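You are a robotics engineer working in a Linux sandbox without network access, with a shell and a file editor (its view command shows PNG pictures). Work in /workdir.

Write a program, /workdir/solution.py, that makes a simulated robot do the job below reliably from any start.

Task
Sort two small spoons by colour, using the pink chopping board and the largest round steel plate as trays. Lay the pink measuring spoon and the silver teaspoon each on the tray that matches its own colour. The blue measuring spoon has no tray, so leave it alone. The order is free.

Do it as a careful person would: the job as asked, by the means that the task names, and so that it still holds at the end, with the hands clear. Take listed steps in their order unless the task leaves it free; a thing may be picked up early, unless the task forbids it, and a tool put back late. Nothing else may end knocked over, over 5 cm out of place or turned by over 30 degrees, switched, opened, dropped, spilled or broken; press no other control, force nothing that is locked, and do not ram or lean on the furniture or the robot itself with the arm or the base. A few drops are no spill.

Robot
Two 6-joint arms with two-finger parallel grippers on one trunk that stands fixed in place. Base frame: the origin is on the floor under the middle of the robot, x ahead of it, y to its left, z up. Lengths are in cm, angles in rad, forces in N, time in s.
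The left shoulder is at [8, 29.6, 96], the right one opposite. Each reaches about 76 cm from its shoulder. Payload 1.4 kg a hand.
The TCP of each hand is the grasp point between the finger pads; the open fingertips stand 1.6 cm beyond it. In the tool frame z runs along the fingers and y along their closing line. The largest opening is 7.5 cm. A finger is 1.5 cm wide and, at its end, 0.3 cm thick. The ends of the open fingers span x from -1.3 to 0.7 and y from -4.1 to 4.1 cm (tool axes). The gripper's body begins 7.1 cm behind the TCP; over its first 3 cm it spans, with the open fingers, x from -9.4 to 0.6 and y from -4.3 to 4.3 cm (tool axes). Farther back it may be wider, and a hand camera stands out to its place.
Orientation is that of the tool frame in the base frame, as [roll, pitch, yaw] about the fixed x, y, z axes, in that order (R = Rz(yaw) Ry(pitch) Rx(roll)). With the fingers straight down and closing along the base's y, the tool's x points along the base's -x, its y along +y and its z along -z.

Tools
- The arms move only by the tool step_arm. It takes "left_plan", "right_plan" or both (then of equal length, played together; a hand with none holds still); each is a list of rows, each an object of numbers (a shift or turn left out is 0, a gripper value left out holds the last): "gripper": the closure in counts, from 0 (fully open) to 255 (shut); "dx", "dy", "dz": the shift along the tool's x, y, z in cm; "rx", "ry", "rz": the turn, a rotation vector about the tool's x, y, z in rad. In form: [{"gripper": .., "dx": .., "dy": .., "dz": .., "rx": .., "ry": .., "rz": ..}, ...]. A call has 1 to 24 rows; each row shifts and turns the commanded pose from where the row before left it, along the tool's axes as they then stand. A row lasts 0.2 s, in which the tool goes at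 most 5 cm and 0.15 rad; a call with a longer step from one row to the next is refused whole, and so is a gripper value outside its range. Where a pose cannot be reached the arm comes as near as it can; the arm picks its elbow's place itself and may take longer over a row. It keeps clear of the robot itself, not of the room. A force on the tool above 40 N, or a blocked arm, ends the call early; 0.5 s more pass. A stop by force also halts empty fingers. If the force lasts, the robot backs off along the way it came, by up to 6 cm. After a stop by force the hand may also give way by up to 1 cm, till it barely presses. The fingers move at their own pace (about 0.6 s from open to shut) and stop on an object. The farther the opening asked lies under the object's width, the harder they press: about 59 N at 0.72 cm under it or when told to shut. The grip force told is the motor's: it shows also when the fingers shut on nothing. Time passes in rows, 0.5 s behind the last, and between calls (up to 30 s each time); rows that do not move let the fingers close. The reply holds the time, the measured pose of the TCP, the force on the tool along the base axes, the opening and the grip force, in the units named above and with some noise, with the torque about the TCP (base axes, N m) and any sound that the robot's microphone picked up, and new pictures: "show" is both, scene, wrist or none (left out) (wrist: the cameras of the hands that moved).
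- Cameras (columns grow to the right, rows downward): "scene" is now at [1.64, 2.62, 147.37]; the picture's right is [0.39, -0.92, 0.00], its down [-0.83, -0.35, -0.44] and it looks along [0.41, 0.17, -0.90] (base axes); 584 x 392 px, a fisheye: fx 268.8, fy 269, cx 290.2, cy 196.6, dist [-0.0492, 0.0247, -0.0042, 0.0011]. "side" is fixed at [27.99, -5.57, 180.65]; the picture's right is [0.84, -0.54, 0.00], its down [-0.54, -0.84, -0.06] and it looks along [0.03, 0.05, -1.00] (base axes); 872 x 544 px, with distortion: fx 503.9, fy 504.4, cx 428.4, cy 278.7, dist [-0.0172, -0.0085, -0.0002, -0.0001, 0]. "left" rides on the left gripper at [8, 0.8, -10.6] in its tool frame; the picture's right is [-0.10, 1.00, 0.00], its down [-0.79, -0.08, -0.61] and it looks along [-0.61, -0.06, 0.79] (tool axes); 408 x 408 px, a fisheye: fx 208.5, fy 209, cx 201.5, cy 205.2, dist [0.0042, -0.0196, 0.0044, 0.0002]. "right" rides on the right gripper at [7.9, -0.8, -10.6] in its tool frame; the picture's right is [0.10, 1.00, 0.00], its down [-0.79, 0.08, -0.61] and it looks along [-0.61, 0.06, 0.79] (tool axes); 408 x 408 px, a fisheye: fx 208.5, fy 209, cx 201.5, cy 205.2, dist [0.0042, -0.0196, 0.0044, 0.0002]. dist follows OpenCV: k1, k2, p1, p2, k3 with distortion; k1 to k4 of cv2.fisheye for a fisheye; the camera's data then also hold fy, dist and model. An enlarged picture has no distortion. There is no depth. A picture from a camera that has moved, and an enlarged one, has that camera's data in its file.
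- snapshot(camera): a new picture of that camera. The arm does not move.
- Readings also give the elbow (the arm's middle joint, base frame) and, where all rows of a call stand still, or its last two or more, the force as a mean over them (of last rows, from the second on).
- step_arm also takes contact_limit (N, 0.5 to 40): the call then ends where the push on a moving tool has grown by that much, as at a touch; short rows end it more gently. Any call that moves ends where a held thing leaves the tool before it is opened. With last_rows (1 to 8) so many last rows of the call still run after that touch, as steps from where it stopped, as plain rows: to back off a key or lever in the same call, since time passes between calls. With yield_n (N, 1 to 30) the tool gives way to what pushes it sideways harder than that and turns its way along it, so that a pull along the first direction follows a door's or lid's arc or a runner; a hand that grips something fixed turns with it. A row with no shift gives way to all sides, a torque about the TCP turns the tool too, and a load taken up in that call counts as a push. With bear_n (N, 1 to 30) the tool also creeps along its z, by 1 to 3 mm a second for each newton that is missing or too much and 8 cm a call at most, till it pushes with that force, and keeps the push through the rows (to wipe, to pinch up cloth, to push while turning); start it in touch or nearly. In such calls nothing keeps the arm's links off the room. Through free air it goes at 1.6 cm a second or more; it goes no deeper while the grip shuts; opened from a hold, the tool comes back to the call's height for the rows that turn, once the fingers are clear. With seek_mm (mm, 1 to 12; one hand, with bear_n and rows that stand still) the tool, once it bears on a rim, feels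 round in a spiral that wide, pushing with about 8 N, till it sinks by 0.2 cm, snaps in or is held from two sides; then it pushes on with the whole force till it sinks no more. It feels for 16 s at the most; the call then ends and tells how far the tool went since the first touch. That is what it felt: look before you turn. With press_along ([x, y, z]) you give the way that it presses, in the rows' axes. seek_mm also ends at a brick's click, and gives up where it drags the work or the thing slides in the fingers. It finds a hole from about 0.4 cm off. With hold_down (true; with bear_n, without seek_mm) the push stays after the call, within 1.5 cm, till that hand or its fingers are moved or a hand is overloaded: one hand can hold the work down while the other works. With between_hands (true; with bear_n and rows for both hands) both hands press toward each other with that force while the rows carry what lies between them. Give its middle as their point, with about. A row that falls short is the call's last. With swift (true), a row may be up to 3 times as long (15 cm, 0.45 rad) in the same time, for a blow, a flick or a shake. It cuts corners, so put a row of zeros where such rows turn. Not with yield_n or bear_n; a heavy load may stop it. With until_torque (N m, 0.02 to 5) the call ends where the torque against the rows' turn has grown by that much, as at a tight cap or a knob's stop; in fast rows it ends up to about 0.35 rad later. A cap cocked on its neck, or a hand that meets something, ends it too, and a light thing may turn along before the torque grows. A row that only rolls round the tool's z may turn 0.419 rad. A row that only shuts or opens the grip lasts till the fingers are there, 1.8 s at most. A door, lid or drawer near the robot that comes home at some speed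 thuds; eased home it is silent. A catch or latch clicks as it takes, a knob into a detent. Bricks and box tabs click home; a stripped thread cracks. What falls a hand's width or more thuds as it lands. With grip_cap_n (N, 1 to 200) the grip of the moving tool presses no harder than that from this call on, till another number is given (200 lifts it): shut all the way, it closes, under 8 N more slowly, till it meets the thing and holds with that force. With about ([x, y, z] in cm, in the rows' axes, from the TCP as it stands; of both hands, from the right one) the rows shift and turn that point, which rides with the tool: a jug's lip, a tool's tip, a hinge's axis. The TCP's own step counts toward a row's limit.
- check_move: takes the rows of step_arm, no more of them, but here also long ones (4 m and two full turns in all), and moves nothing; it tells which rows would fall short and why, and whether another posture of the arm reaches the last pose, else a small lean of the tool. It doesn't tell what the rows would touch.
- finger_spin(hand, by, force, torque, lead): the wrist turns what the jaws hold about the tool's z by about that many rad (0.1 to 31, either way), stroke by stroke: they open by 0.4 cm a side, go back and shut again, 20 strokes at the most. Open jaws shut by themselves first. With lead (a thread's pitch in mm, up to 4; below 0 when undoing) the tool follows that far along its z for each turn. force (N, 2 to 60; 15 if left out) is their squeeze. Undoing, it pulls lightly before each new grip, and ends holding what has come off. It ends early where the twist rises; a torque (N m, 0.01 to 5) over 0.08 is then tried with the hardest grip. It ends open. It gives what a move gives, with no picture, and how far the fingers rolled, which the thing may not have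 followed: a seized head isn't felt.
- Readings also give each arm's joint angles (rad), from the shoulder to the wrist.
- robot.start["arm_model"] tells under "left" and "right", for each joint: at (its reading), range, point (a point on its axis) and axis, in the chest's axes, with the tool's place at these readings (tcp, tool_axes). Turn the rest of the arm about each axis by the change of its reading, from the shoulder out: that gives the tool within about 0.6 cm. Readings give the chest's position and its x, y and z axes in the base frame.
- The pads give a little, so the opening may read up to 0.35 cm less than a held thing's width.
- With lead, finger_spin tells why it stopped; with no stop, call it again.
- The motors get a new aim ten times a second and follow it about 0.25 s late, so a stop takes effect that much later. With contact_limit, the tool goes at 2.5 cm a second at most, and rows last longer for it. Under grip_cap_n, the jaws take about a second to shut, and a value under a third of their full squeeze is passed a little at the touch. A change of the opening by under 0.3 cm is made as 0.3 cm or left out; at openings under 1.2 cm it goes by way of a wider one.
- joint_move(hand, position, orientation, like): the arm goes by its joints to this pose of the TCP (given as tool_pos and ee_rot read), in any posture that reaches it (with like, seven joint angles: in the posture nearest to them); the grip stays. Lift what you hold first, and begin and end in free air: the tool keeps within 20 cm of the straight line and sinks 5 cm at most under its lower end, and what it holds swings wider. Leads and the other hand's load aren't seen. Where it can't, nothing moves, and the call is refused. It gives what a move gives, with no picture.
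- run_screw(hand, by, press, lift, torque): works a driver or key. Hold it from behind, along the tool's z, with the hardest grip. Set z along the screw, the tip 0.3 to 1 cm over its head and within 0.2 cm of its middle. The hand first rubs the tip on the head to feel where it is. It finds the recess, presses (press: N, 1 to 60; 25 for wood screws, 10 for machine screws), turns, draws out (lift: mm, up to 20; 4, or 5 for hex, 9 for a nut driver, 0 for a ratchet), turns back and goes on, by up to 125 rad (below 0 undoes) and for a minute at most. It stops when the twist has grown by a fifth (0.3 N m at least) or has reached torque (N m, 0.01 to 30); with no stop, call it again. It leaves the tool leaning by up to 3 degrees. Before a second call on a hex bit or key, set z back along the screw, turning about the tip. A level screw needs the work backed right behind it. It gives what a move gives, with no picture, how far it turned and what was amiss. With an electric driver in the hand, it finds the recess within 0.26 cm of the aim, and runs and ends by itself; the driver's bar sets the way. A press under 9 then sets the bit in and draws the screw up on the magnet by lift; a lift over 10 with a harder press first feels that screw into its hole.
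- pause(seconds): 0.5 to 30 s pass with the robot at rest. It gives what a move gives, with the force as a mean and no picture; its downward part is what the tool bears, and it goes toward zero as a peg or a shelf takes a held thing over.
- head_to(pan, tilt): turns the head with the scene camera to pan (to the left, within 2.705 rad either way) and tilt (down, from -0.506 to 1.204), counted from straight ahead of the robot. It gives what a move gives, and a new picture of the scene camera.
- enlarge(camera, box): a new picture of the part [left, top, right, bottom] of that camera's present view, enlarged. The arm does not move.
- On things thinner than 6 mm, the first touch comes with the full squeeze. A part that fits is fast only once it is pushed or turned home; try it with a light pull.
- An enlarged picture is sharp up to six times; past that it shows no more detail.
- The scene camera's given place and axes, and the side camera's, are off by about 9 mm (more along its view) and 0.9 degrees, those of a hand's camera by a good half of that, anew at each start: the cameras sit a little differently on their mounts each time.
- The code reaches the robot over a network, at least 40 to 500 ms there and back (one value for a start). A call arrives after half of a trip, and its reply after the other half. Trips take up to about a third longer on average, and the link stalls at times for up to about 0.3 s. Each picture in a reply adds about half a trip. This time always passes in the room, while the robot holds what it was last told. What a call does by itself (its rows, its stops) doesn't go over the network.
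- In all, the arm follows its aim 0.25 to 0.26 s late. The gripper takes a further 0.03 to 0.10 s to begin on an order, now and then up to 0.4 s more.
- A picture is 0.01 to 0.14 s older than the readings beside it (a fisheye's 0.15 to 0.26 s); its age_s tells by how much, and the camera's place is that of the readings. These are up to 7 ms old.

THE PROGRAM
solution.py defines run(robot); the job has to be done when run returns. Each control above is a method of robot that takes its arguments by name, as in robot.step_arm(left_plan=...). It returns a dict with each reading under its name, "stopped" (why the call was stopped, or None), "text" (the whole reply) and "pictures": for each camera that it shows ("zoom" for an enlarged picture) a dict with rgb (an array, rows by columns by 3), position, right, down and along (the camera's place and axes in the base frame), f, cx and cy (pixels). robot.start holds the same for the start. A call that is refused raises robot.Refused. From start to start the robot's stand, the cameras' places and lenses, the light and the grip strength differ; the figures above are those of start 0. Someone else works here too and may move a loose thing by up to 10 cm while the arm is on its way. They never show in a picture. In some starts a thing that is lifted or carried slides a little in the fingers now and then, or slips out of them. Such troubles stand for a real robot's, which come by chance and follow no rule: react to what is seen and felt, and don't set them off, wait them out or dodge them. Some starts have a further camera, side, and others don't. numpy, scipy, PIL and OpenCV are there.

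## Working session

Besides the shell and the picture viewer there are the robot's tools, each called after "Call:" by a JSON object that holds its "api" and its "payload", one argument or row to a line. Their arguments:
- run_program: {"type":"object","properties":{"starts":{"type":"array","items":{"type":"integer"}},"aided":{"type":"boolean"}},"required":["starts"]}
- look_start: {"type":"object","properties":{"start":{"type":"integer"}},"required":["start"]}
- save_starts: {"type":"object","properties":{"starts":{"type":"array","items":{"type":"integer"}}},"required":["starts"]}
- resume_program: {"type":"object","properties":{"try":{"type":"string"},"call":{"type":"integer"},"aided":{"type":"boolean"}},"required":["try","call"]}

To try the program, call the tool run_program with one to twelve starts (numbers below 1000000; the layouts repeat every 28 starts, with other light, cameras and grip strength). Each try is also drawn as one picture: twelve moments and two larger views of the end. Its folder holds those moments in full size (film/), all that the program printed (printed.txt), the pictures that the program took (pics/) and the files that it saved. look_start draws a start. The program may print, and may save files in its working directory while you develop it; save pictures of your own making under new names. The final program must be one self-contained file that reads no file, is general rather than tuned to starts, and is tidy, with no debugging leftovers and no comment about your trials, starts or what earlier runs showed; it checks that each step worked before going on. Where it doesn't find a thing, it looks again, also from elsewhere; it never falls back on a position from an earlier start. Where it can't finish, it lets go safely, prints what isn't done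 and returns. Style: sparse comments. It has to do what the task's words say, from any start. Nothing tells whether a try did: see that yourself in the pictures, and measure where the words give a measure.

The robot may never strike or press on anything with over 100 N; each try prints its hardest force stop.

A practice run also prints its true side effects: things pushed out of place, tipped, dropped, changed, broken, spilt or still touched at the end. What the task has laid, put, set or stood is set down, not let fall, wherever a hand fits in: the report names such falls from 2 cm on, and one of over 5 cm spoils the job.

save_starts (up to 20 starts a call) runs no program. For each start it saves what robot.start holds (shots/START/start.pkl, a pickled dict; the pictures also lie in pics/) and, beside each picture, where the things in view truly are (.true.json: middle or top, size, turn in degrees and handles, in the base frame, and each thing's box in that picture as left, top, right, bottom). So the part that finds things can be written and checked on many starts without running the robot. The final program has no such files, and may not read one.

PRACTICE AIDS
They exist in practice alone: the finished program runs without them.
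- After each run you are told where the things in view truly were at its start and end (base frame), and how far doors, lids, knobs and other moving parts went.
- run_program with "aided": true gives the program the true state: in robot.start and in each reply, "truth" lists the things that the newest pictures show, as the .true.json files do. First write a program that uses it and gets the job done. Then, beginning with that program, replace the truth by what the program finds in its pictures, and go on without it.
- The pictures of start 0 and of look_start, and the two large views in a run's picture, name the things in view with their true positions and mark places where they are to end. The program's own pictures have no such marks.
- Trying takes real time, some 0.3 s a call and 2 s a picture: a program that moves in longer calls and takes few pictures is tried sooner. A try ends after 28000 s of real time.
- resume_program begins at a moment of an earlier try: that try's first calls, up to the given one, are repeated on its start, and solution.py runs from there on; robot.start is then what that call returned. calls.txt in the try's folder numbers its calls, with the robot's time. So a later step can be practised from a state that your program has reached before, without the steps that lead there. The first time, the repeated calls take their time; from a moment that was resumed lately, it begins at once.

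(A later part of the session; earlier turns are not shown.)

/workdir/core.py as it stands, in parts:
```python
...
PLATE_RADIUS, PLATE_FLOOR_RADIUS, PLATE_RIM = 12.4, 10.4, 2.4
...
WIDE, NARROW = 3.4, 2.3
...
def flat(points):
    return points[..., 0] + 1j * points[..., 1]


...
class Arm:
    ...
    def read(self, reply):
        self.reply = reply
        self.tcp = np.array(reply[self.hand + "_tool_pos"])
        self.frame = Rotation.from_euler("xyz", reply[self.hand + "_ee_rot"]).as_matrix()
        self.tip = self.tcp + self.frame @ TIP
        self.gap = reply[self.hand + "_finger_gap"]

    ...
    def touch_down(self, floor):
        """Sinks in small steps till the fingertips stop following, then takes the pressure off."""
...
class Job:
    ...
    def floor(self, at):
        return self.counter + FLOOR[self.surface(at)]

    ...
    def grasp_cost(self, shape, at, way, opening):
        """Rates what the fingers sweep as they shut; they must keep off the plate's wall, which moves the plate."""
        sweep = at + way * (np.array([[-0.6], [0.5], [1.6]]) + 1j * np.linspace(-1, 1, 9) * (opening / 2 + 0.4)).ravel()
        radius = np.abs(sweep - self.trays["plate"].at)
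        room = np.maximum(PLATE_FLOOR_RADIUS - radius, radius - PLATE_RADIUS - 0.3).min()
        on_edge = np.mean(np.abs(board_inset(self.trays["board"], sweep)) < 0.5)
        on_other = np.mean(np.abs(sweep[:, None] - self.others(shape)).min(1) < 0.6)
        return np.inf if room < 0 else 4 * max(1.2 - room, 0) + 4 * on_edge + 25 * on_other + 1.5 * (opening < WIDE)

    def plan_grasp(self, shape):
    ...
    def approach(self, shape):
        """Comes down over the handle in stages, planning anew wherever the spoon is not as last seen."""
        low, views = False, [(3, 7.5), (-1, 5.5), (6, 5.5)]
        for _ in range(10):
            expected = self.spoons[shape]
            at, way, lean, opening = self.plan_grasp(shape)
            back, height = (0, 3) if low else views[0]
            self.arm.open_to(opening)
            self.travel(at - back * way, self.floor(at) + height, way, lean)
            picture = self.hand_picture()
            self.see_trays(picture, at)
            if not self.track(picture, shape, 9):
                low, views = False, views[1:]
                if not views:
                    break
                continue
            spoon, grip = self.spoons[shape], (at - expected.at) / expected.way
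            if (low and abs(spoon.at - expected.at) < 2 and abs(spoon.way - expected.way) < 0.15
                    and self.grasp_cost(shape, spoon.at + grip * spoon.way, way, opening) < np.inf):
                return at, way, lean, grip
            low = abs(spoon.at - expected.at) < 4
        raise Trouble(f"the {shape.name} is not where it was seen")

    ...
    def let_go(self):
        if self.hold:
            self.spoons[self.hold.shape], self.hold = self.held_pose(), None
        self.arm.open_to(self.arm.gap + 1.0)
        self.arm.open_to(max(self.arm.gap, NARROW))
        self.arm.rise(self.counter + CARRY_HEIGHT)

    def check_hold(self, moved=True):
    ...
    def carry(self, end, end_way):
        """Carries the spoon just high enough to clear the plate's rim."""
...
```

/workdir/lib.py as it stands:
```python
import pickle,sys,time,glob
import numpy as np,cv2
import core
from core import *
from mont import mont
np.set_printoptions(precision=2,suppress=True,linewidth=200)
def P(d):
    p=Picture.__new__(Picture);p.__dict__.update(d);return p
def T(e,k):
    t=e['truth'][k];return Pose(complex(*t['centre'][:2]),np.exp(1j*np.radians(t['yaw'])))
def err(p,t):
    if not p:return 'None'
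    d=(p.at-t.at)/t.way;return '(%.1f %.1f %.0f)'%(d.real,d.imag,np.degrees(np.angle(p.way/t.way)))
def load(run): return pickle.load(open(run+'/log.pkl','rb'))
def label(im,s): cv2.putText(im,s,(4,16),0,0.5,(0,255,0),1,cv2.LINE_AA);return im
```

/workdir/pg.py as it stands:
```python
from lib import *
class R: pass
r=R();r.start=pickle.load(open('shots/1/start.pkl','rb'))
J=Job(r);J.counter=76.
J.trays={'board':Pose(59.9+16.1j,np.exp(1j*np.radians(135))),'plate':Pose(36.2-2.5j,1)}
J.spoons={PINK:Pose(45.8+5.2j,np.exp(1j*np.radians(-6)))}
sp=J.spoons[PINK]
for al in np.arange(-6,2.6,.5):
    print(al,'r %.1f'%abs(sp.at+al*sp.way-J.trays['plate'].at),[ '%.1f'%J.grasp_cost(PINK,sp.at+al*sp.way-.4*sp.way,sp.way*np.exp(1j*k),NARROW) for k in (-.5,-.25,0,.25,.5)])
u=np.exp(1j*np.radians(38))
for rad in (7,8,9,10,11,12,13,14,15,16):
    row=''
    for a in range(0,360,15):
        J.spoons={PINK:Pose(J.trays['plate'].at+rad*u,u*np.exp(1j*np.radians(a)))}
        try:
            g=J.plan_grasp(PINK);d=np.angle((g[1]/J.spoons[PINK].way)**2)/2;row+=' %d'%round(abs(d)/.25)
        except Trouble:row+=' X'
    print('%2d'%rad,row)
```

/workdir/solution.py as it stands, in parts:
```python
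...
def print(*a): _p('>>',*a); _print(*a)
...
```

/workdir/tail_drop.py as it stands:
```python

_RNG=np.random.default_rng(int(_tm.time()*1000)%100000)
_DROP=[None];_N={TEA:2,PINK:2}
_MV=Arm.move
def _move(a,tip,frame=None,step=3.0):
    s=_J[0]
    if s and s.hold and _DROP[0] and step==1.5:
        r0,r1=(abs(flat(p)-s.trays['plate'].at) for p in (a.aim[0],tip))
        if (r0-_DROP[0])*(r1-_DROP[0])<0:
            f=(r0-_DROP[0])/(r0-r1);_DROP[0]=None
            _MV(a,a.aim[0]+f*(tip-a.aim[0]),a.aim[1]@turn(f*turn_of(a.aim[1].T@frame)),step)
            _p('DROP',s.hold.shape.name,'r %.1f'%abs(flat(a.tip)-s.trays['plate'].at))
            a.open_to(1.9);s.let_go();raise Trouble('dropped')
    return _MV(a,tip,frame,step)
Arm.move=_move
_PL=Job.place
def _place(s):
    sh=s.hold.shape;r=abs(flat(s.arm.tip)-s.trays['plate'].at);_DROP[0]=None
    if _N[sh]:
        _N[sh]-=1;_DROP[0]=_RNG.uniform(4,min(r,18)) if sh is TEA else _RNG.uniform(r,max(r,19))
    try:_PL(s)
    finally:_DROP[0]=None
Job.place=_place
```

```bash
cd /workdir && python - <<'E'
s=open('core.py').read()
def rep(a,b):
    global s
    assert s.count(a)==1,(s.count(a),a)
    s=s.replace(a,b)
rep("""        room = np.maximum(PLATE_FLOOR_RADIUS - radius, radius - PLATE_RADIUS - 0.3).min()
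""","""        if np.any((radius > PLATE_FLOOR_RADIUS + 0.9) & (radius < PLATE_RADIUS + 0.3)):
            return np.inf
        room = np.maximum(PLATE_FLOOR_RADIUS - radius, radius - PLATE_RADIUS - 0.3).min()
""")
rep("""        return np.inf if room < 0 else 4 * max(1.2 - room, 0) + 4 * on_edge + 25 * on_other + 1.5 * (opening < WIDE)
""","""        return 4 * max(1.2 - room, 0) + 40 * max(-room, 0) + 4 * on_edge + 25 * on_other + 1.5 * (opening < WIDE)
""")
rep("they must keep off the plate's wall, which moves the plate.","on the plate's wall they would push the plate along.")
rep("""            back, height = (0, 3) if low else views[0]
""","""            cost = self.grasp_cost(shape, at, way, opening)
            back, height = (0, 3) if low else views[0]
""")
rep("spoon.at + grip * spoon.way, way, opening) < np.inf):","spoon.at + grip * spoon.way, way, opening) < cost + 6):")
open('core.py','w').write(s)
E
python pg.py
```

```text
-6.0 r 9.1 ['16.1', '17.8', '30.3', '38.3', '41.5']
-5.5 r 9.2 ['21.9', '27.1', '38.7', '45.7', 'inf']
-5.0 r 9.4 ['28.6', '37.2', 'inf', 'inf', 'inf']
-4.5 r 9.6 ['36.2', 'inf', 'inf', 'inf', 'inf']
-4.0 r 9.9 ['inf', 'inf', 'inf', 'inf', 'inf']
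-3.5 r 10.1 ['inf', 'inf', 'inf', 'inf', 'inf']
-3.0 r 10.4 ['inf', 'inf', 'inf', 'inf', 'inf']
-2.5 r 10.7 ['inf', 'inf', 'inf', 'inf', 'inf']
-2.0 r 11.0 ['inf', 'inf', 'inf', 'inf', 'inf']
-1.5 r 11.3 ['inf', 'inf', 'inf', 'inf', 'inf']
-1.0 r 11.6 ['inf', 'inf', 'inf', 'inf', 'inf']
-0.5 r 12.0 ['inf', 'inf', 'inf', 'inf', 'inf']
0.0 r 12.3 ['inf', 'inf', 'inf', 'inf', 'inf']
0.5 r 12.7 ['inf', 'inf', 'inf', 'inf', 'inf']
1.0 r 13.0 ['inf', 'inf', 'inf', 'inf', 'inf']
1.5 r 13.4 ['inf', 'inf', 'inf', 'inf', 'inf']
2.0 r 13.8 ['inf', 'inf', 'inf', 'inf', 'inf']
2.5 r 14.2 ['inf', 'inf', 'inf', '6.7', '5.3']
 7  0 0 0 0 0 0 0 0 0 0 0 0 0 0 0 0 0 0 0 0 0 0 0 0
 8  0 0 0 0 0 0 0 0 0 0 0 0 0 0 0 0 0 0 0 0 0 0 0 0
 9  0 0 0 0 0 0 0 0 0 0 0 0 0 0 0 0 0 0 0 0 0 0 0 0
10  0 0 0 0 0 0 X X 2 0 0 0 0 0 0 0 2 X X 0 0 0 0 0
11  0 0 0 0 0 X X X 0 0 0 0 0 0 0 0 0 X X X 0 0 0 0
12  0 0 0 2 X X X 0 0 0 0 0 0 0 0 0 0 0 X X X 1 0 0
13  0 0 0 2 X X 2 0 0 0 0 0 0 0 0 0 0 0 1 X 2 0 0 0
14  0 0 0 0 0 0 0 0 0 0 0 0 0 0 0 0 0 0 0 0 0 0 0 0
15  0 0 0 0 0 0 0 0 0 0 0 0 0 0 0 0 0 0 0 0 0 0 0 0
16  0 0 0 0 0 0 0 0 0 0 0 0 0 0 0 0 0 0 0 0 0 0 0 0
```

```bash
cd /workdir && cat core.py tail.py tail_drop.py > solution.py && python -c "import solution" && awk 'length>120' core.py
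```

```text
(no output)
```

Call:
{"api": "run_program", "payload": {
  "starts": [14,23,33,35,36,37,38,39],
  "aided": true
}}

```text
start 14: the program ran to its end; ended at 376 s after 247 calls; force stops 0; side effects: none; picture: runs/014_start14/film.png
truly, at the start (base frame, cm): measuring spoon middle [44.2, 0.7, 77.2], turned -45.0 degrees; chopping board middle [62.9, 19.8, 76.6], turned -45.0 degrees; teaspoon middle [60.8, 17.7, 77.9], turned -45.0 degrees; large steel plate middle [38.9, 0.7, 77.2], turned -45.0 degrees; measuring spoon middle [54.3, -18.9, 76.6], turned -45.0 degrees; small spoon middle [64.9, -15.7, 82.3], turned -134.0 degrees; long spoon middle [66.7, -18.4, 88.0], turned -151.0 degrees; small spoon middle [67.7, -12.5, 81.4], turned 45.0 degrees; long spoon middle [68.5, -18.7, 86.1], turned -116.0 degrees; long spoon middle [70.0, -13.9, 88.0], turned 73.0 degrees; long spoon middle [68.9, -20.4, 88.0], turned -163.0 degrees; cutlery caddy middle [70.2, -17.8, 83.4], turned -45.0 degrees; long spoon middle [71.0, -21.7, 87.0], turned -118.0 degrees; drink stirrer middle [73.1, -16.2, 89.8], turned 56.0 degrees; drink stirrer middle [72.7, -23.5, 88.4], turned -136.0 degrees; long spoon middle [72.8, -24.2, 88.0], turned -97.0 degrees
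truly, at the end (base frame, cm): measuring spoon middle [57.7, 19.4, 78.1], turned 34.0 degrees; chopping board middle [62.9, 19.8, 76.6], turned -45.0 degrees; teaspoon middle [37.9, -1.6, 77.1], turned -75.0 degrees; large steel plate middle [40.0, -1.5, 77.2], turned -48.0 degrees
truly, parts that move: mixer safety pin slides from 0 (shut) to 4 (open) mm: -0 at the start, -0 to -0 on the way, -0 at the end; mixer drive coupling turns from 0 (shut) to 360 (open) degrees: 0 at the start, 0 to 0 on the way, 0 at the end
Looking again: dropped.
Looking again: dropped.
Looking again: dropped.
Looking again: dropped.
Done: both spoons lie on their trays.

start 23: the program ran to its end; ended at 395 s after 244 calls; force stops 0; side effects: none; picture: runs/014_start23/film.png
truly, at the start (base frame, cm): measuring spoon middle [40.6, -2.9, 77.2], turned -45.0 degrees; chopping board middle [59.4, 16.3, 76.6], turned -45.0 degrees; teaspoon middle [57.3, 14.2, 77.9], turned -45.0 degrees; large steel plate middle [35.4, -2.8, 77.2], turned -45.0 degrees; measuring spoon middle [50.7, -22.4, 76.6], turned -45.0 degrees; small spoon middle [61.3, -19.3, 82.3], turned -134.0 degrees; long spoon middle [63.2, -21.9, 88.0], turned -151.0 degrees; small spoon middle [64.1, -16.0, 81.4], turned 45.0 degrees; long spoon middle [66.5, -17.4, 88.0], turned 73.0 degrees; long spoon middle [65.0, -22.2, 86.1], turned -116.0 degrees; long spoon middle [65.4, -23.9, 88.0], turned -163.0 degrees; cutlery caddy middle [66.6, -21.3, 83.4], turned -45.0 degrees; drink stirrer middle [69.5, -19.8, 89.8], turned 56.0 degrees; long spoon middle [67.4, -25.3, 87.0], turned -118.0 degrees; long spoon middle [70.3, -21.9, 87.4], turned 16.0 degrees; drink stirrer middle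 [69.2, -27.1, 88.4], turned -136.0 degrees
truly, at the end (base frame, cm): measuring spoon middle [55.6, 12.8, 78.1], turned -57.0 degrees; chopping board middle [59.4, 16.3, 76.6], turned -45.0 degrees; teaspoon middle [34.9, -4.6, 77.1], turned -63.0 degrees; large steel plate middle [36.0, -5.3, 77.2], turned -54.0 degrees; measuring spoon middle [50.7, -22.4, 76.6], turned -45.0 degrees
Looking again: dropped.
Looking again: dropped.
Looking again: the pink measuring spoon slipped out of the fingers.
Looking again: the pink measuring spoon slipped out of the fingers.
Done: both spoons lie on their trays.

start 33: the program ran to its end; ended at 355 s after 240 calls; force stops 0; side effects: none; picture: runs/014_start33/film.png
truly, at the start (base frame, cm): measuring spoon middle [40.6, -2.9, 77.2], turned -45.0 degrees; chopping board middle [59.4, 16.3, 76.6], turned -45.0 degrees; teaspoon middle [57.3, 14.1, 77.9], turned -45.0 degrees; large steel plate middle [35.4, -2.8, 77.2], turned -45.0 degrees; measuring spoon middle [50.7, -22.5, 76.6], turned -45.0 degrees; long spoon middle [63.2, -21.9, 88.0], turned -151.0 degrees; small spoon middle [61.3, -19.3, 82.3], turned -134.0 degrees; long spoon middle [66.5, -17.4, 88.0], turned 73.0 degrees; long spoon middle [65.0, -22.3, 86.1], turned -116.0 degrees; long spoon middle [65.4, -24.0, 88.0], turned -163.0 degrees; small spoon middle [64.1, -16.1, 81.4], turned 45.0 degrees
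truly, at the end (base frame, cm): measuring spoon middle [55.9, 16.9, 78.1], turned 38.0 degrees; chopping board middle [59.4, 16.3, 76.6], turned -45.0 degrees; teaspoon middle [33.6, -4.6, 77.1], turned -58.0 degrees; large steel plate middle [35.6, -5.3, 77.2], turned -54.0 degrees; measuring spoon middle [50.7, -22.5, 76.6], turned -45.0 degrees; long spoon middle [63.2, -21.9, 88.0], turned -151.0 degrees
truly, parts that move: mixer safety pin slides from 0 (shut) to 4 (open) mm: -0 at the start, -0 to -0 on the way, -0 at the end; mixer drive coupling turns from 0 (shut) to 360 (open) degrees: 0 at the start, 0 to 0 on the way, 0 at the end
Looking again: dropped.
Looking again: dropped.
Looking again: dropped.
Looking again: dropped.
Done: both spoons lie on their trays.

start 35: the program crashed; ended at 95 s after 65 calls; force stops 0; side effects: teaspoon is still touched; teaspoon was let fall 3 cm into its place; picture: runs/014_start35/film.png
truly, at the start (base frame, cm): measuring spoon middle [44.2, 0.7, 77.2], turned -45.0 degrees; chopping board middle [62.9, 19.8, 76.6], turned -45.0 degrees; teaspoon middle [60.8, 17.7, 77.9], turned -45.0 degrees; large steel plate middle [38.9, 0.7, 77.2], turned -45.0 degrees; measuring spoon middle [54.3, -18.9, 76.6], turned -45.0 degrees
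truly, at the end (base frame, cm): measuring spoon middle [44.4, 0.0, 77.2], turned -45.0 degrees; chopping board middle [62.9, 19.8, 76.6], turned -45.0 degrees; teaspoon middle [42.1, 3.9, 77.1], turned 17.0 degrees; large steel plate middle [39.3, -0.3, 77.2], turned -45.0 degrees; measuring spoon middle [54.3, -18.9, 76.6], turned -45.0 degrees; small spoon middle [64.9, -15.7, 82.3], turned -134.0 degrees; small spoon middle [67.7, -12.5, 81.4], turned 45.0 degrees; long spoon middle [66.7, -18.4, 88.0], turned -151.0 degrees; long spoon middle [70.0, -13.9, 88.0], turned 73.0 degrees; tongs middle [75.2, -8.4, 77.5], turned -45.0 degrees; cutlery caddy middle [70.1, -17.8, 83.4], turned -45.0 degrees; long spoon middle [68.5, -18.7, 86.1], turned -116.0 degrees; long spoon middle [68.9, -20.4, 88.0], turned -163.0 degrees; drink stirrer middle [73.1, -16.3, 89.8], turned 56.0 degrees; long spoon middle [71.0, -21.8, 87.0], turned -118.0 degrees; long spoon middle [73.8, -18.4, 87.4], turned 16.0 degrees
truly, parts that move: mixer safety pin slides from 0 (shut) to 4 (open) mm: -0 at the start, -0 to -0 on the way, -0 at the end; mixer drive coupling turns from 0 (shut) to 360 (open) degrees: 0 at the start, 0 to 0 on the way, 0 at the end
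Looking again: dropped.
Traceback (most recent call last):
  File "solution.py", line 1028, in run
    try: _run(_Proxy(robot))
         ~~~~^^^^^^^^^^^^^^^
  File "solution.py", line 955, in run
    left = Job(robot).sort()
  File "solution.py", line 944, in sort
    self.place()
    ~~~~~~~~~~^^
  File "solution.py", line 1051, in _place
    _N[sh]-=1;_DROP[0]=_RNG.uniform(4,min(r,18)) if sh is TEA else _RNG.uniform(r,max(r,19))
                       ~~~~~~~~~~~~^^^^^^^^^^^^^
  File "numpy/random/_generator.pyx", line 1098, in numpy.random._generator.Generator.uniform
  File "numpy/random/_common.pyx", line 635, in numpy.random._common.cont
  File "numpy/random/_common.pyx", line 433, in numpy.random._common.check_constraint
ValueError: high - low < 0

start 36: the program ran to its end; ended at 390 s after 252 calls; force stops 0; side effects: none; picture: runs/014_start36/film.png
truly, at the start (base frame, cm): measuring spoon middle [40.6, -2.9, 77.2], turned -45.0 degrees; chopping board middle [59.4, 16.3, 76.6], turned -45.0 degrees; teaspoon middle [57.3, 14.1, 77.9], turned -45.0 degrees; large steel plate middle [35.4, -2.8, 77.2], turned -45.0 degrees; measuring spoon middle [50.7, -22.5, 76.6], turned -45.0 degrees; small spoon middle [61.3, -19.3, 82.3], turned -134.0 degrees; long spoon middle [63.2, -21.9, 88.0], turned -151.0 degrees; long spoon middle [66.5, -17.4, 88.0], turned 73.0 degrees; small spoon middle [64.1, -16.1, 81.4], turned 45.0 degrees; long spoon middle [65.0, -22.3, 86.1], turned -116.0 degrees; long spoon middle [65.4, -24.0, 88.0], turned -163.0 degrees; drink stirrer middle [69.5, -19.8, 89.8], turned 56.0 degrees; long spoon middle [67.4, -25.3, 87.0], turned -118.0 degrees; cutlery caddy middle [66.6, -21.4, 83.4],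 turned -45.0 degrees; drink stirrer middle [69.2, -27.1, 88.4], turned -136.0 degrees; long spoon middle [70.2, -21.9, 87.4], turned 16.0 degrees
truly, at the end (base frame, cm): measuring spoon middle [56.3, 16.7, 78.1], turned 14.0 degrees; chopping board middle [59.4, 16.3, 76.6], turned -45.0 degrees; teaspoon middle [32.6, -2.2, 77.1], turned -51.0 degrees; large steel plate middle [35.2, -2.6, 77.2], turned -41.0 degrees; measuring spoon middle [50.7, -22.5, 76.6], turned -45.0 degrees
truly, parts that move: mixer safety pin slides from 0 (shut) to 4 (open) mm: -0 at the start, -0 to -0 on the way, -0 at the end; mixer drive coupling turns from 0 (shut) to 360 (open) degrees: 0 at the start, 0 to 0 on the way, 0 at the end
Looking again: dropped.
Looking again: dropped.
Looking again: dropped.
Looking again: dropped.
Done: both spoons lie on their trays.

start 37: the program ran to its end; ended at 290 s after 207 calls; force stops 0; side effects: none; picture: runs/014_start37/film.png
truly, at the start (base frame, cm): measuring spoon middle [37.1, 0.7, 77.2], turned -45.0 degrees; chopping board middle [55.9, 19.8, 76.6], turned -45.0 degrees; teaspoon middle [53.7, 17.7, 77.9], turned -45.0 degrees; large steel plate middle [31.8, 0.7, 77.2], turned -45.0 degrees; measuring spoon middle [47.2, -18.9, 76.6], turned -45.0 degrees; long spoon middle [59.7, -18.4, 88.0], turned -151.0 degrees; small spoon middle [57.8, -15.7, 82.3], turned -134.0 degrees; long spoon middle [63.0, -13.9, 88.0], turned 73.0 degrees; small spoon middle [60.6, -12.5, 81.4], turned 45.0 degrees; long spoon middle [61.5, -18.7, 86.1], turned -116.0 degrees; long spoon middle [61.9, -20.4, 88.0], turned -163.0 degrees; small lemon middle [75.2, 31.3, 77.7]; drink stirrer middle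 [66.0, -16.3, 89.8], turned 56.0 degrees; long spoon middle [63.9, -21.7, 87.0], turned -118.0 degrees; cutlery caddy middle [63.1, -17.8, 83.4], turned -45.0 degrees; mini mixer middle [76.6, 43.7, 84.5], turned -45.0 degrees
truly, at the end (base frame, cm): measuring spoon middle [55.4, 17.3, 78.1], turned 25.0 degrees; chopping board middle [55.9, 19.8, 76.6], turned -45.0 degrees; teaspoon middle [31.2, -2.0, 77.1], turned -51.0 degrees; large steel plate middle [32.4, -0.5, 77.2], turned -46.0 degrees; measuring spoon middle [47.2, -18.9, 76.6], turned -45.0 degrees; long spoon middle [59.7, -18.4, 88.0], turned -151.0 degrees; long spoon middle [61.9, -20.4, 88.0], turned -163.0 degrees
truly, parts that move: mixer rotor turns from 0 (shut) to 360 (open) degrees: 0 at the start, 0 to 0 on the way, 0 at the end
Looking again: dropped.
Looking again: dropped.
Looking again: dropped.
Done: both spoons lie on their trays.

start 38: the program ran to its end; ended at 422 s after 271 calls; force stops 0; side effects: none; picture: runs/014_start38/film.png
truly, at the start (base frame, cm): measuring spoon middle [44.2, 0.7, 77.2], turned -45.0 degrees; chopping board middle [62.9, 19.8, 76.6], turned -45.0 degrees; teaspoon middle [60.8, 17.7, 77.9], turned -45.0 degrees; large steel plate middle [38.9, 0.7, 77.2], turned -45.0 degrees; measuring spoon middle [54.3, -18.9, 76.6], turned -45.0 degrees; long spoon middle [66.7, -18.4, 88.0], turned -151.0 degrees; long spoon middle [68.9, -20.4, 88.0], turned -163.0 degrees; long spoon middle [71.0, -21.8, 87.0], turned -118.0 degrees; drink stirrer middle [72.7, -23.6, 88.4], turned -136.0 degrees; long spoon middle [72.7, -24.3, 88.0], turned -97.0 degrees; long spoon middle [68.5, -18.7, 86.1], turned -116.0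 degrees; small spoon middle [64.9, -15.7, 82.3], turned -134.0 degrees
truly, at the end (base frame, cm): measuring spoon middle [60.0, 19.7, 78.1], turned 3.0 degrees; chopping board middle [62.9, 19.8, 76.6], turned -45.0 degrees; teaspoon middle [37.4, -3.1, 77.1], turned -67.0 degrees; large steel plate middle [39.4, -0.8, 77.2], turned -43.0 degrees
truly, parts that move: mixer safety pin slides from 0 (shut) to 4 (open) mm: -0 at the start, -0 to -0 on the way, -0 at the end; mixer drive coupling turns from 0 (shut) to 360 (open) degrees: 0 at the start, 0 to 0 on the way, 0 at the end
Looking again: dropped.
Looking again: dropped.
Looking again: dropped.
Looking again: dropped.
Done: both spoons lie on their trays.

start 39: the program ran to its end; ended at 357 s after 246 calls; force stops 0; side effects: none; picture: runs/014_start39/film.png
truly, at the start (base frame, cm): measuring spoon middle [40.6, -2.9, 77.2], turned -45.0 degrees; chopping board middle [59.4, 16.3, 76.6], turned -45.0 degrees; teaspoon middle [57.3, 14.2, 77.9], turned -45.0 degrees; large steel plate middle [35.4, -2.8, 77.2], turned -45.0 degrees; measuring spoon middle [50.7, -22.4, 76.6], turned -45.0 degrees; long spoon middle [63.2, -21.9, 88.0], turned -151.0 degrees; long spoon middle [65.4, -23.9, 88.0], turned -163.0 degrees; long spoon middle [65.0, -22.2, 86.1], turned -116.0 degrees; long spoon middle [67.4, -25.3, 87.0], turned -118.0 degrees
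truly, at the end (base frame, cm): measuring spoon middle [60.1, 16.2, 78.1], turned 14.0 degrees; chopping board middle [59.4, 16.3, 76.6], turned -45.0 degrees; teaspoon middle [33.1, -4.6, 77.1], turned -39.0 degrees; large steel plate middle [36.0, -4.0, 77.2], turned -46.0 degrees; measuring spoon middle [50.7, -22.4, 76.6], turned -45.0 degrees
truly, parts that move: mixer safety pin slides from 0 (shut) to 4 (open) mm: -0 at the start, -0 to -0 on the way, -0 at the end
Looking again: dropped.
Looking again: dropped.
Looking again: dropped.
Looking again: dropped.
Done: both spoons lie on their trays.
```

```bash
cd /workdir && sed -i 's/_RNG.uniform(4,min(r,18))/_RNG.uniform(min(4,r),min(r,18))/' tail_drop.py && python - <<'E'
s=open('core.py').read()
def rep(a,b):
    global s
    assert s.count(a)==1,(s.count(a),a)
    s=s.replace(a,b)
rep("""        if self.hold:
            if abs(flat(arm.tip) - self.hold.taken_at) > 2:
                self.carry(self.hold.taken_at, self.hold.way)
            self.check_hold(arm.touch_down(self.floor(self.hold.taken_at)))
            self.let_go()
""","""        if self.hold and abs(flat(arm.tip) - self.hold.taken_at) > 2:
            try:
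                self.carry(self.hold.taken_at, self.hold.way)
            except Trouble as trouble:
                print(f"Stopping short: {trouble}.")
        if self.hold:
            arm.touch_down(self.floor(flat(arm.tip)))
            self.let_go()
""")
open('core.py','w').write(s)
E
cp core.py solution.py; python -m pyflakes solution.py 2>&1 | head; awk 'length>120' solution.py; python -c "import solution"; grep -n "#" solution.py
```

```text
python3.13: No module named pyflakes
22:# How much each layer of a picture speaks for a spoon, by region of its shape.
65:# Geometry
120:# Pictures
235:# Finding the trays
332:# Finding the spoons
407:# The fingers in the hand camera
432:# The arm
549:# The job
584:    # Looking
689:    # Moving
943:                    # Where the spoons touch, the one handled last lies on top.
```

Call:
{"api": "run_program", "payload": {
  "starts": [101,202,303,404,505,606,707,808,909,1010,1111,1212]
}}

```text
start 101: the program ran to its end; ended at 210 s after 130 calls; force stops 0; side effects: none; picture: runs/015_start101/film.png
truly, at the start (base frame, cm): measuring spoon middle [40.6, -2.9, 77.2], turned -45.0 degrees; chopping board middle [59.4, 16.3, 76.6], turned -45.0 degrees; teaspoon middle [57.3, 14.2, 77.9], turned -45.0 degrees; large steel plate middle [35.4, -2.8, 77.2], turned -45.0 degrees; measuring spoon middle [50.7, -22.4, 76.6], turned -45.0 degrees; long spoon middle [63.2, -21.9, 88.0], turned -151.0 degrees; small spoon middle [61.3, -19.3, 82.3], turned -134.0 degrees; long spoon middle [66.5, -17.4, 88.0], turned 73.0 degrees; long spoon middle [65.0, -22.2, 86.1], turned -116.0 degrees; long spoon middle [65.4, -23.9, 88.0], turned -163.0 degrees; small spoon middle [64.1, -16.0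, 81.4], turned 45.0 degrees; long spoon middle [67.4, -25.3, 87.0], turned -118.0 degrees; drink stirrer middle [69.5, -19.8, 89.8], turned 56.0 degrees; cutlery caddy middle [66.6, -21.3, 83.4], turned -45.0 degrees; drink stirrer middle [69.2, -27.1, 88.4], turned -136.0 degrees; long spoon middle [70.3, -21.9, 87.4], turned 16.0 degrees
truly, at the end (base frame, cm): measuring spoon middle [57.0, 14.7, 78.1], turned -43.0 degrees; chopping board middle [59.4, 16.3, 76.6], turned -45.0 degrees; teaspoon middle [33.3, -4.2, 77.1], turned -70.0 degrees; large steel plate middle [35.4, -3.5, 77.2], turned -46.0 degrees; measuring spoon middle [50.7, -22.4, 76.6], turned -45.0 degrees; long spoon middle [63.2, -21.9, 88.0], turned -151.0 degrees
truly, parts that move: mixer safety pin slides from 0 (shut) to 4 (open) mm: -0 at the start, -0 to -0 on the way, -0 at the end; mixer drive coupling turns from 0 (shut) to 360 (open) degrees: 0 at the start, 0 to 0 on the way, 0 at the end
Done: both spoons lie on their trays.

start 202: the program ran to its end; ended at 175 s after 122 calls; force stops 0; side effects: none; picture: runs/015_start202/film.png
truly, at the start (base frame, cm): measuring spoon middle [37.1, 0.7, 77.2], turned -45.0 degrees; chopping board middle [55.9, 19.8, 76.6], turned -45.0 degrees; teaspoon middle [53.7, 17.7, 77.9], turned -45.0 degrees; large steel plate middle [31.8, 0.7, 77.2], turned -45.0 degrees; measuring spoon middle [47.2, -18.9, 76.6], turned -45.0 degrees; long spoon middle [61.9, -20.4, 88.0], turned -163.0 degrees; long spoon middle [59.7, -18.4, 88.0], turned -151.0 degrees; drink stirrer middle [65.7, -23.5, 88.4], turned -136.0 degrees; long spoon middle [65.7, -24.2, 88.0], turned -97.0 degrees; long spoon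 middle [63.9, -21.7, 87.0], turned -118.0 degrees; long spoon middle [61.5, -18.7, 86.1], turned -116.0 degrees; small spoon middle [57.8, -15.7, 82.3], turned -134.0 degrees; cutlery caddy middle [63.1, -17.8, 83.4], turned -45.0 degrees; drink stirrer middle [66.0, -16.3, 89.8], turned 56.0 degrees; long spoon middle [66.7, -18.3, 87.4], turned 16.0 degrees; long spoon middle [68.7, -20.5, 87.5], turned 24.0 degrees
truly, at the end (base frame, cm): measuring spoon middle [57.4, 21.1, 78.1], turned -26.0 degrees; chopping board middle [55.9, 19.8, 76.6], turned -45.0 degrees; teaspoon middle [31.8, -0.2, 77.1], turned -62.0 degrees; large steel plate middle [32.4, 0.7, 77.2], turned -46.0 degrees; measuring spoon middle [47.2, -18.9, 76.6], turned -45.0 degrees; long spoon middle [59.7, -18.4, 88.0], turned -151.0 degrees; long spoon middle [61.9, -20.4, 88.0], turned -163.0 degrees
truly, parts that move: mixer safety pin slides from 0 (shut) to 4 (open) mm: -0 at the start, -0 to -0 on the way, -0 at the end; mixer drive coupling turns from 0 (shut) to 360 (open) degrees: 0 at the start, 0 to 0 on the way, 0 at the end
Done: both spoons lie on their trays.

start 303: the program ran to its end; ended at 194 s after 124 calls; force stops 0; side effects: none; picture: runs/015_start303/film.png
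truly, at the start (base frame, cm): measuring spoon middle [40.6, -2.9, 77.2], turned -45.0 degrees; chopping board middle [59.4, 16.3, 76.6], turned -45.0 degrees; teaspoon middle [57.3, 14.2, 77.9], turned -45.0 degrees; large steel plate middle [35.4, -2.8, 77.2], turned -45.0 degrees; measuring spoon middle [50.7, -22.4, 76.6], turned -45.0 degrees; small spoon middle [61.3, -19.3, 82.3], turned -134.0 degrees; long spoon middle [63.2, -21.9, 88.0], turned -151.0 degrees; small spoon middle [64.1, -16.0, 81.4], turned 45.0 degrees; long spoon middle [66.5, -17.4, 88.0], turned 73.0 degrees; long spoon middle [65.0, -22.2, 86.1], turned -116.0 degrees; long spoon middle [65.4, -23.9, 88.0], turned -163.0 degrees; cutlery caddy middle [66.6, -21.3, 83.4], turned -45.0 degrees; drink stirrer middle [69.5, -19.8, 89.8], turned 56.0 degrees; long spoon middle [67.4, -25.3, 87.0], turned -118.0 degrees; drink stirrer middle [69.2, -27.1, 88.4], turned -136.0 degrees; long spoon middle [70.3, -21.9, 87.4], turned 16.0 degrees
truly, at the end (base frame, cm): measuring spoon middle [54.7, 11.2, 78.1], turned -44.0 degrees; chopping board middle [59.4, 16.3, 76.6], turned -45.0 degrees; teaspoon middle [35.2, -4.8, 77.1], turned -62.0 degrees; large steel plate middle [36.0, -2.9, 77.2], turned -45.0 degrees; measuring spoon middle [50.7, -22.4, 76.6], turned -45.0 degrees; long spoon middle [63.2, -21.9, 88.0], turned -151.0 degrees
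Done: both spoons lie on their trays.

start 404: the program ran to its end; ended at 247 s after 155 calls; force stops 0; side effects: none; picture: runs/015_start404/film.png
truly, at the start (base frame, cm): measuring spoon middle [44.2, 0.7, 77.2], turned -45.0 degrees; chopping board middle [62.9, 19.8, 76.6], turned -45.0 degrees; teaspoon middle [60.8, 17.7, 77.9], turned -45.0 degrees; large steel plate middle [38.9, 0.7, 77.2], turned -45.0 degrees; measuring spoon middle [54.3, -18.9, 76.6], turned -45.0 degrees; long spoon middle [66.7, -18.4, 88.0], turned -151.0 degrees; small spoon middle [64.9, -15.7, 82.3], turned -134.0 degrees
truly, at the end (base frame, cm): measuring spoon middle [56.1, 12.2, 77.6], turned -51.0 degrees; chopping board middle [63.0, 19.8, 76.6], turned -45.0 degrees; teaspoon middle [37.9, -2.3, 77.1], turned -64.0 degrees; large steel plate middle [39.4, 0.1, 77.2], turned -47.0 degrees
truly, parts that move: mixer rotor turns from 0 (shut) to 360 (open) degrees: 0 at the start, 0 to 0 on the way, 0 at the end
Looking again: the pink measuring spoon slipped out of the fingers.
Done: both spoons lie on their trays.

start 505: the program ran to its end; ended at 177 s after 127 calls; force stops 0; side effects: none; picture: runs/015_start505/film.png
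truly, at the start (base frame, cm): measuring spoon middle [44.2, 0.7, 77.2], turned -45.0 degrees; chopping board middle [62.9, 19.8, 76.6], turned -45.0 degrees; teaspoon middle [60.8, 17.7, 77.9], turned -45.0 degrees; large steel plate middle [38.9, 0.7, 77.2], turned -45.0 degrees; measuring spoon middle [54.3, -18.9, 76.6], turned -45.0 degrees
truly, at the end (base frame, cm): measuring spoon middle [57.7, 17.5, 78.1], turned -43.0 degrees; chopping board middle [62.9, 19.8, 76.6], turned -45.0 degrees; teaspoon middle [36.9, 0.2, 77.1], turned -62.0 degrees; large steel plate middle [39.8, 0.6, 77.2], turned -46.0 degrees
truly, parts that move: mixer safety pin slides from 0 (shut) to 4 (open) mm: -0 at the start, -0 to -0 on the way, -0 at the end; mixer drive coupling turns from 0 (shut) to 360 (open) degrees: 0 at the start, 0 to 0 on the way, 0 at the end
Done: both spoons lie on their trays.

start 606: the program ran to its end; ended at 200 s after 123 calls; force stops 0; side effects: none; picture: runs/015_start606/film.png
truly, at the start (base frame, cm): measuring spoon middle [40.6, -2.9, 77.2], turned -45.0 degrees; chopping board middle [59.4, 16.3, 76.6], turned -45.0 degrees; teaspoon middle [57.3, 14.2, 77.9], turned -45.0 degrees; large steel plate middle [35.4, -2.8, 77.2], turned -45.0 degrees; measuring spoon middle [50.7, -22.4, 76.6], turned -45.0 degrees; long spoon middle [63.2, -21.9, 88.0], turned -151.0 degrees; small spoon middle [61.3, -19.3, 82.3], turned -134.0 degrees; long spoon middle [66.5, -17.4, 88.0], turned 73.0 degrees; long spoon middle [65.4, -23.9, 88.0], turned -163.0 degrees; long spoon middle [65.0, -22.2, 86.1], turned -116.0 degrees; small spoon middle [64.1, -16.0, 81.4], turned 45.0 degrees; long spoon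 middle [67.4, -25.3, 87.0], turned -118.0 degrees; drink stirrer middle [69.5, -19.8, 89.8], turned 56.0 degrees; cutlery caddy middle [66.6, -21.3, 83.4], turned -45.0 degrees; drink stirrer middle [69.2, -27.1, 88.4], turned -136.0 degrees; long spoon middle [69.2, -27.8, 88.0], turned -97.0 degrees
truly, at the end (base frame, cm): measuring spoon middle [57.2, 13.4, 78.1], turned -44.0 degrees; chopping board middle [59.4, 16.3, 76.6], turned -45.0 degrees; teaspoon middle [34.7, -4.7, 77.1], turned -61.0 degrees; large steel plate middle [35.0, -3.3, 77.2], turned -46.0 degrees; measuring spoon middle [50.7, -22.4, 76.6], turned -45.0 degrees
truly, parts that move: mixer safety pin slides from 0 (shut) to 4 (open) mm: -0 at the start, -0 to -0 on the way, -0 at the end; mixer drive coupling turns from 0 (shut) to 360 (open) degrees: 0 at the start, 0 to 0 on the way, 0 at the end
Done: both spoons lie on their trays.

start 707: the program ran to its end; ended at 191 s after 139 calls; force stops 0; side effects: none; picture: runs/015_start707/film.png
truly, at the start (base frame, cm): measuring spoon middle [44.2, 0.7, 77.2], turned -45.0 degrees; chopping board middle [62.9, 19.8, 76.6], turned -45.0 degrees; teaspoon middle [60.8, 17.7, 77.9], turned -45.0 degrees; large steel plate middle [38.9, 0.7, 77.2], turned -45.0 degrees; measuring spoon middle [54.3, -18.9, 76.6], turned -45.0 degrees; small spoon middle [64.9, -15.7, 82.3], turned -134.0 degrees; long spoon middle [66.7, -18.4, 88.0], turned -151.0 degrees; small spoon middle [67.7, -12.5, 81.4], turned 45.0 degrees; long spoon middle [68.5, -18.7, 86.1], turned -116.0 degrees; long spoon middle [68.9, -20.4, 88.0], turned -163.0 degrees; long spoon middle [70.0, -13.9, 88.0], turned 73.0 degrees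; cutlery caddy middle [70.2, -17.8, 83.4], turned -45.0 degrees; long spoon middle [71.0, -21.7, 87.0], turned -118.0 degrees; drink stirrer middle [73.1, -16.2, 89.8], turned 56.0 degrees; drink stirrer middle [72.7, -23.5, 88.4], turned -136.0 degrees; long spoon middle [72.8, -24.2, 88.0], turned -97.0 degrees
truly, at the end (base frame, cm): measuring spoon middle [58.4, 16.5, 78.1], turned -43.0 degrees; chopping board middle [62.9, 19.8, 76.6], turned -45.0 degrees; teaspoon middle [35.6, -0.7, 77.1], turned -61.0 degrees; large steel plate middle [38.6, 0.4, 77.2], turned -44.0 degrees
truly, parts that move: mixer safety pin slides from 0 (shut) to 4 (open) mm: -0 at the start, -0 to -0 on the way, -0 at the end; mixer drive coupling turns from 0 (shut) to 360 (open) degrees: 0 at the start, 0 to 0 on the way, 0 at the end; mixer rotor turns from 0 (shut) to 360 (open) degrees: 0 at the start, 0 to 0 on the way, 0 at the end
Done: both spoons lie on their trays.

start 808: the program ran to its end; ended at 194 s after 128 calls; force stops 0; side effects: none; picture: runs/015_start808/film.png
truly, at the start (base frame, cm): measuring spoon middle [40.6, -2.9, 77.2], turned -45.0 degrees; chopping board middle [59.4, 16.3, 76.6], turned -45.0 degrees; teaspoon middle [57.3, 14.1, 77.9], turned -45.0 degrees; large steel plate middle [35.4, -2.8, 77.2], turned -45.0 degrees; measuring spoon middle [50.7, -22.5, 76.6], turned -45.0 degrees; long spoon middle [63.2, -21.9, 88.0], turned -151.0 degrees; small spoon middle [61.3, -19.3, 82.3], turned -134.0 degrees; long spoon middle [66.5, -17.4, 88.0], turned 73.0 degrees; long spoon middle [65.0, -22.3, 86.1], turned -116.0 degrees; long spoon middle [65.4, -24.0, 88.0], turned -163.0 degrees; small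 spoon middle [64.1, -16.1, 81.4], turned 45.0 degrees
truly, at the end (base frame, cm): measuring spoon middle [57.5, 14.7, 78.1], turned -43.0 degrees; chopping board middle [59.4, 16.3, 76.6], turned -45.0 degrees; teaspoon middle [33.3, -3.6, 77.1], turned -61.0 degrees; large steel plate middle [34.7, -3.2, 77.2], turned -43.0 degrees; measuring spoon middle [50.7, -22.5, 76.6], turned -45.0 degrees
truly, parts that move: mixer rotor turns from 0 (shut) to 360 (open) degrees: 0 at the start, 0 to 0 on the way, 0 at the end
Done: both spoons lie on their trays.

start 909: the program ran to its end; ended at 234 s after 132 calls; force stops 0; side effects: none; picture: runs/015_start909/film.png
truly, at the start (base frame, cm): measuring spoon middle [40.6, -2.9, 77.2], turned -45.0 degrees; chopping board middle [59.4, 16.3, 76.6], turned -45.0 degrees; teaspoon middle [57.3, 14.2, 77.9], turned -45.0 degrees; large steel plate middle [35.4, -2.8, 77.2], turned -45.0 degrees; measuring spoon middle [50.7, -22.4, 76.6], turned -45.0 degrees; long spoon middle [63.2, -21.9, 88.0], turned -151.0 degrees; long spoon middle [65.4, -23.9, 88.0], turned -163.0 degrees; long spoon middle [65.0, -22.2, 86.1], turned -116.0 degrees; long spoon middle [67.4, -25.3, 87.0], turned -118.0 degrees; small spoon middle [61.3, -19.3, 82.3], turned -134.0 degrees; drink stirrer middle [69.2, -27.1, 88.4], turned -136.0 degrees; long spoon middle [69.2, -27.8, 88.0], turned -97.0 degrees
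truly, at the end (base frame, cm): measuring spoon middle [57.0, 14.9, 78.1], turned -24.0 degrees; chopping board middle [59.4, 16.3, 76.6], turned -45.0 degrees; teaspoon middle [34.2, -4.7, 77.1], turned -61.0 degrees; large steel plate middle [34.7, -3.5, 77.2], turned -46.0 degrees; measuring spoon middle [50.7, -22.4, 76.6], turned -45.0 degrees
truly, parts that move: mixer rotor turns from 0 (shut) to 360 (open) degrees: 0 at the start, 0 to 0 on the way, 0 at the end
Done: both spoons lie on their trays.

start 1010: the program ran to its end; ended at 183 s after 131 calls; force stops 0; side effects: none; picture: runs/015_start1010/film.png
truly, at the start (base frame, cm): measuring spoon middle [40.6, -2.9, 77.2], turned -45.0 degrees; chopping board middle [59.4, 16.3, 76.6], turned -45.0 degrees; teaspoon middle [57.3, 14.2, 77.9], turned -45.0 degrees; large steel plate middle [35.4, -2.8, 77.2], turned -45.0 degrees; measuring spoon middle [50.7, -22.4, 76.6], turned -45.0 degrees; long spoon middle [63.2, -21.9, 88.0], turned -151.0 degrees; small spoon middle [61.3, -19.3, 82.3], turned -134.0 degrees; long spoon middle [66.5, -17.4, 88.0], turned 73.0 degrees; long spoon middle [65.0, -22.2, 86.1], turned -116.0 degrees; long spoon middle [65.4, -23.9, 88.0], turned -163.0 degrees
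truly, at the end (base frame, cm): measuring spoon middle [59.2, 15.8, 78.1], turned -43.0 degrees; chopping board middle [59.4, 16.3, 76.6], turned -45.0 degrees; teaspoon middle [34.9, -2.9, 77.1], turned -50.0 degrees; large steel plate middle [35.1, -3.4, 77.2], turned -45.0 degrees; measuring spoon middle [50.7, -22.4, 76.6], turned -45.0 degrees; long spoon middle [63.2, -21.9, 88.0], turned -151.0 degrees
truly, parts that move: mixer safety pin slides from 0 (shut) to 4 (open) mm: -0 at the start, -0 to -0 on the way, -0 at the end; mixer drive coupling turns from 0 (shut) to 360 (open) degrees: 0 at the start, 0 to 0 on the way, 0 at the end; mixer rotor turns from 0 (shut) to 360 (open) degrees: 0 at the start, 0 to 0 on the way, 0 at the end
Done: both spoons lie on their trays.

start 1111: the program ran to its end; ended at 210 s after 148 calls; force stops 0; side effects: none; picture: runs/015_start1111/film.png
truly, at the start (base frame, cm): measuring spoon middle [40.6, -2.9, 77.2], turned -45.0 degrees; chopping board middle [59.4, 16.3, 76.6], turned -45.0 degrees; teaspoon middle [57.3, 14.1, 77.9], turned -45.0 degrees; large steel plate middle [35.4, -2.8, 77.2], turned -45.0 degrees; measuring spoon middle [50.7, -22.5, 76.6], turned -45.0 degrees; small spoon middle [61.3, -19.3, 82.3], turned -134.0 degrees; long spoon middle [63.2, -21.9, 88.0], turned -151.0 degrees; small spoon middle [64.1, -16.1, 81.4], turned 45.0 degrees; long spoon middle [66.5, -17.4, 88.0], turned 73.0 degrees; long spoon middle [65.0, -22.3, 86.1], turned -116.0 degrees; long spoon middle [65.4, -24.0, 88.0], turned -163.0 degrees; cutlery caddy middle [66.6, -21.4, 83.4], turned -45.0 degrees; drink stirrer middle [69.5, -19.8, 89.8], turned 56.0 degrees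; long spoon middle [67.4, -25.3, 87.0], turned -118.0 degrees; drink stirrer middle [69.2, -27.1, 88.4], turned -136.0 degrees; long spoon middle [70.2, -21.9, 87.4], turned 16.0 degrees
truly, at the end (base frame, cm): measuring spoon middle [59.0, 15.9, 78.1], turned -25.0 degrees; chopping board middle [59.4, 16.3, 76.6], turned -45.0 degrees; teaspoon middle [34.1, -5.8, 77.1], turned -60.0 degrees; large steel plate middle [35.7, -3.8, 77.2], turned -44.0 degrees; measuring spoon middle [50.7, -22.5, 76.6], turned -45.0 degrees
truly, parts that move: mixer safety pin slides from 0 (shut) to 4 (open) mm: -0 at the start, -0 to -0 on the way, -0 at the end; mixer drive coupling turns from 0 (shut) to 360 (open) degrees: 0 at the start, 0 to 0 on the way, 0 at the end
Looking again: a move with a spoon in hand did not end as planned.
Done: both spoons lie on their trays.

start 1212: the program ran to its end; ended at 221 s after 122 calls; force stops 0; side effects: none; picture: runs/015_start1212/film.png
truly, at the start (base frame, cm): measuring spoon middle [40.6, -2.9, 77.2], turned -45.0 degrees; chopping board middle [59.4, 16.3, 76.6], turned -45.0 degrees; teaspoon middle [57.3, 14.1, 77.9], turned -45.0 degrees; large steel plate middle [35.4, -2.8, 77.2], turned -45.0 degrees; measuring spoon middle [50.7, -22.5, 76.6], turned -45.0 degrees; small spoon middle [61.3, -19.3, 82.3], turned -134.0 degrees; long spoon middle [63.2, -21.9, 88.0], turned -151.0 degrees; small spoon middle [64.1, -16.1, 81.4], turned 45.0 degrees; long spoon middle [66.5, -17.4, 88.0], turned 73.0 degrees; long spoon middle [65.0, -22.3, 86.1], turned -116.0 degrees; long spoon middle [65.4, -24.0, 88.0], turned -163.0 degrees; cutlery caddy middle [66.6, -21.4, 83.4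], turned -45.0 degrees; long spoon middle [67.4, -25.3, 87.0], turned -118.0 degrees; drink stirrer middle [69.5, -19.8, 89.8], turned 56.0 degrees; drink stirrer middle [69.2, -27.1, 88.4], turned -136.0 degrees; long spoon middle [70.2, -21.9, 87.4], turned 16.0 degrees
truly, at the end (base frame, cm): measuring spoon middle [57.9, 14.1, 78.1], turned -20.0 degrees; chopping board middle [59.4, 16.3, 76.6], turned -45.0 degrees; teaspoon middle [35.0, -3.7, 77.1], turned -61.0 degrees; large steel plate middle [35.4, -2.9, 77.2], turned -44.0 degrees; measuring spoon middle [50.7, -22.5, 76.6], turned -45.0 degrees
truly, parts that move: mixer rotor turns from 0 (shut) to 360 (open) degrees: 0 at the start, 0 to 0 on the way, 0 at the end
Done: both spoons lie on their trays.
```

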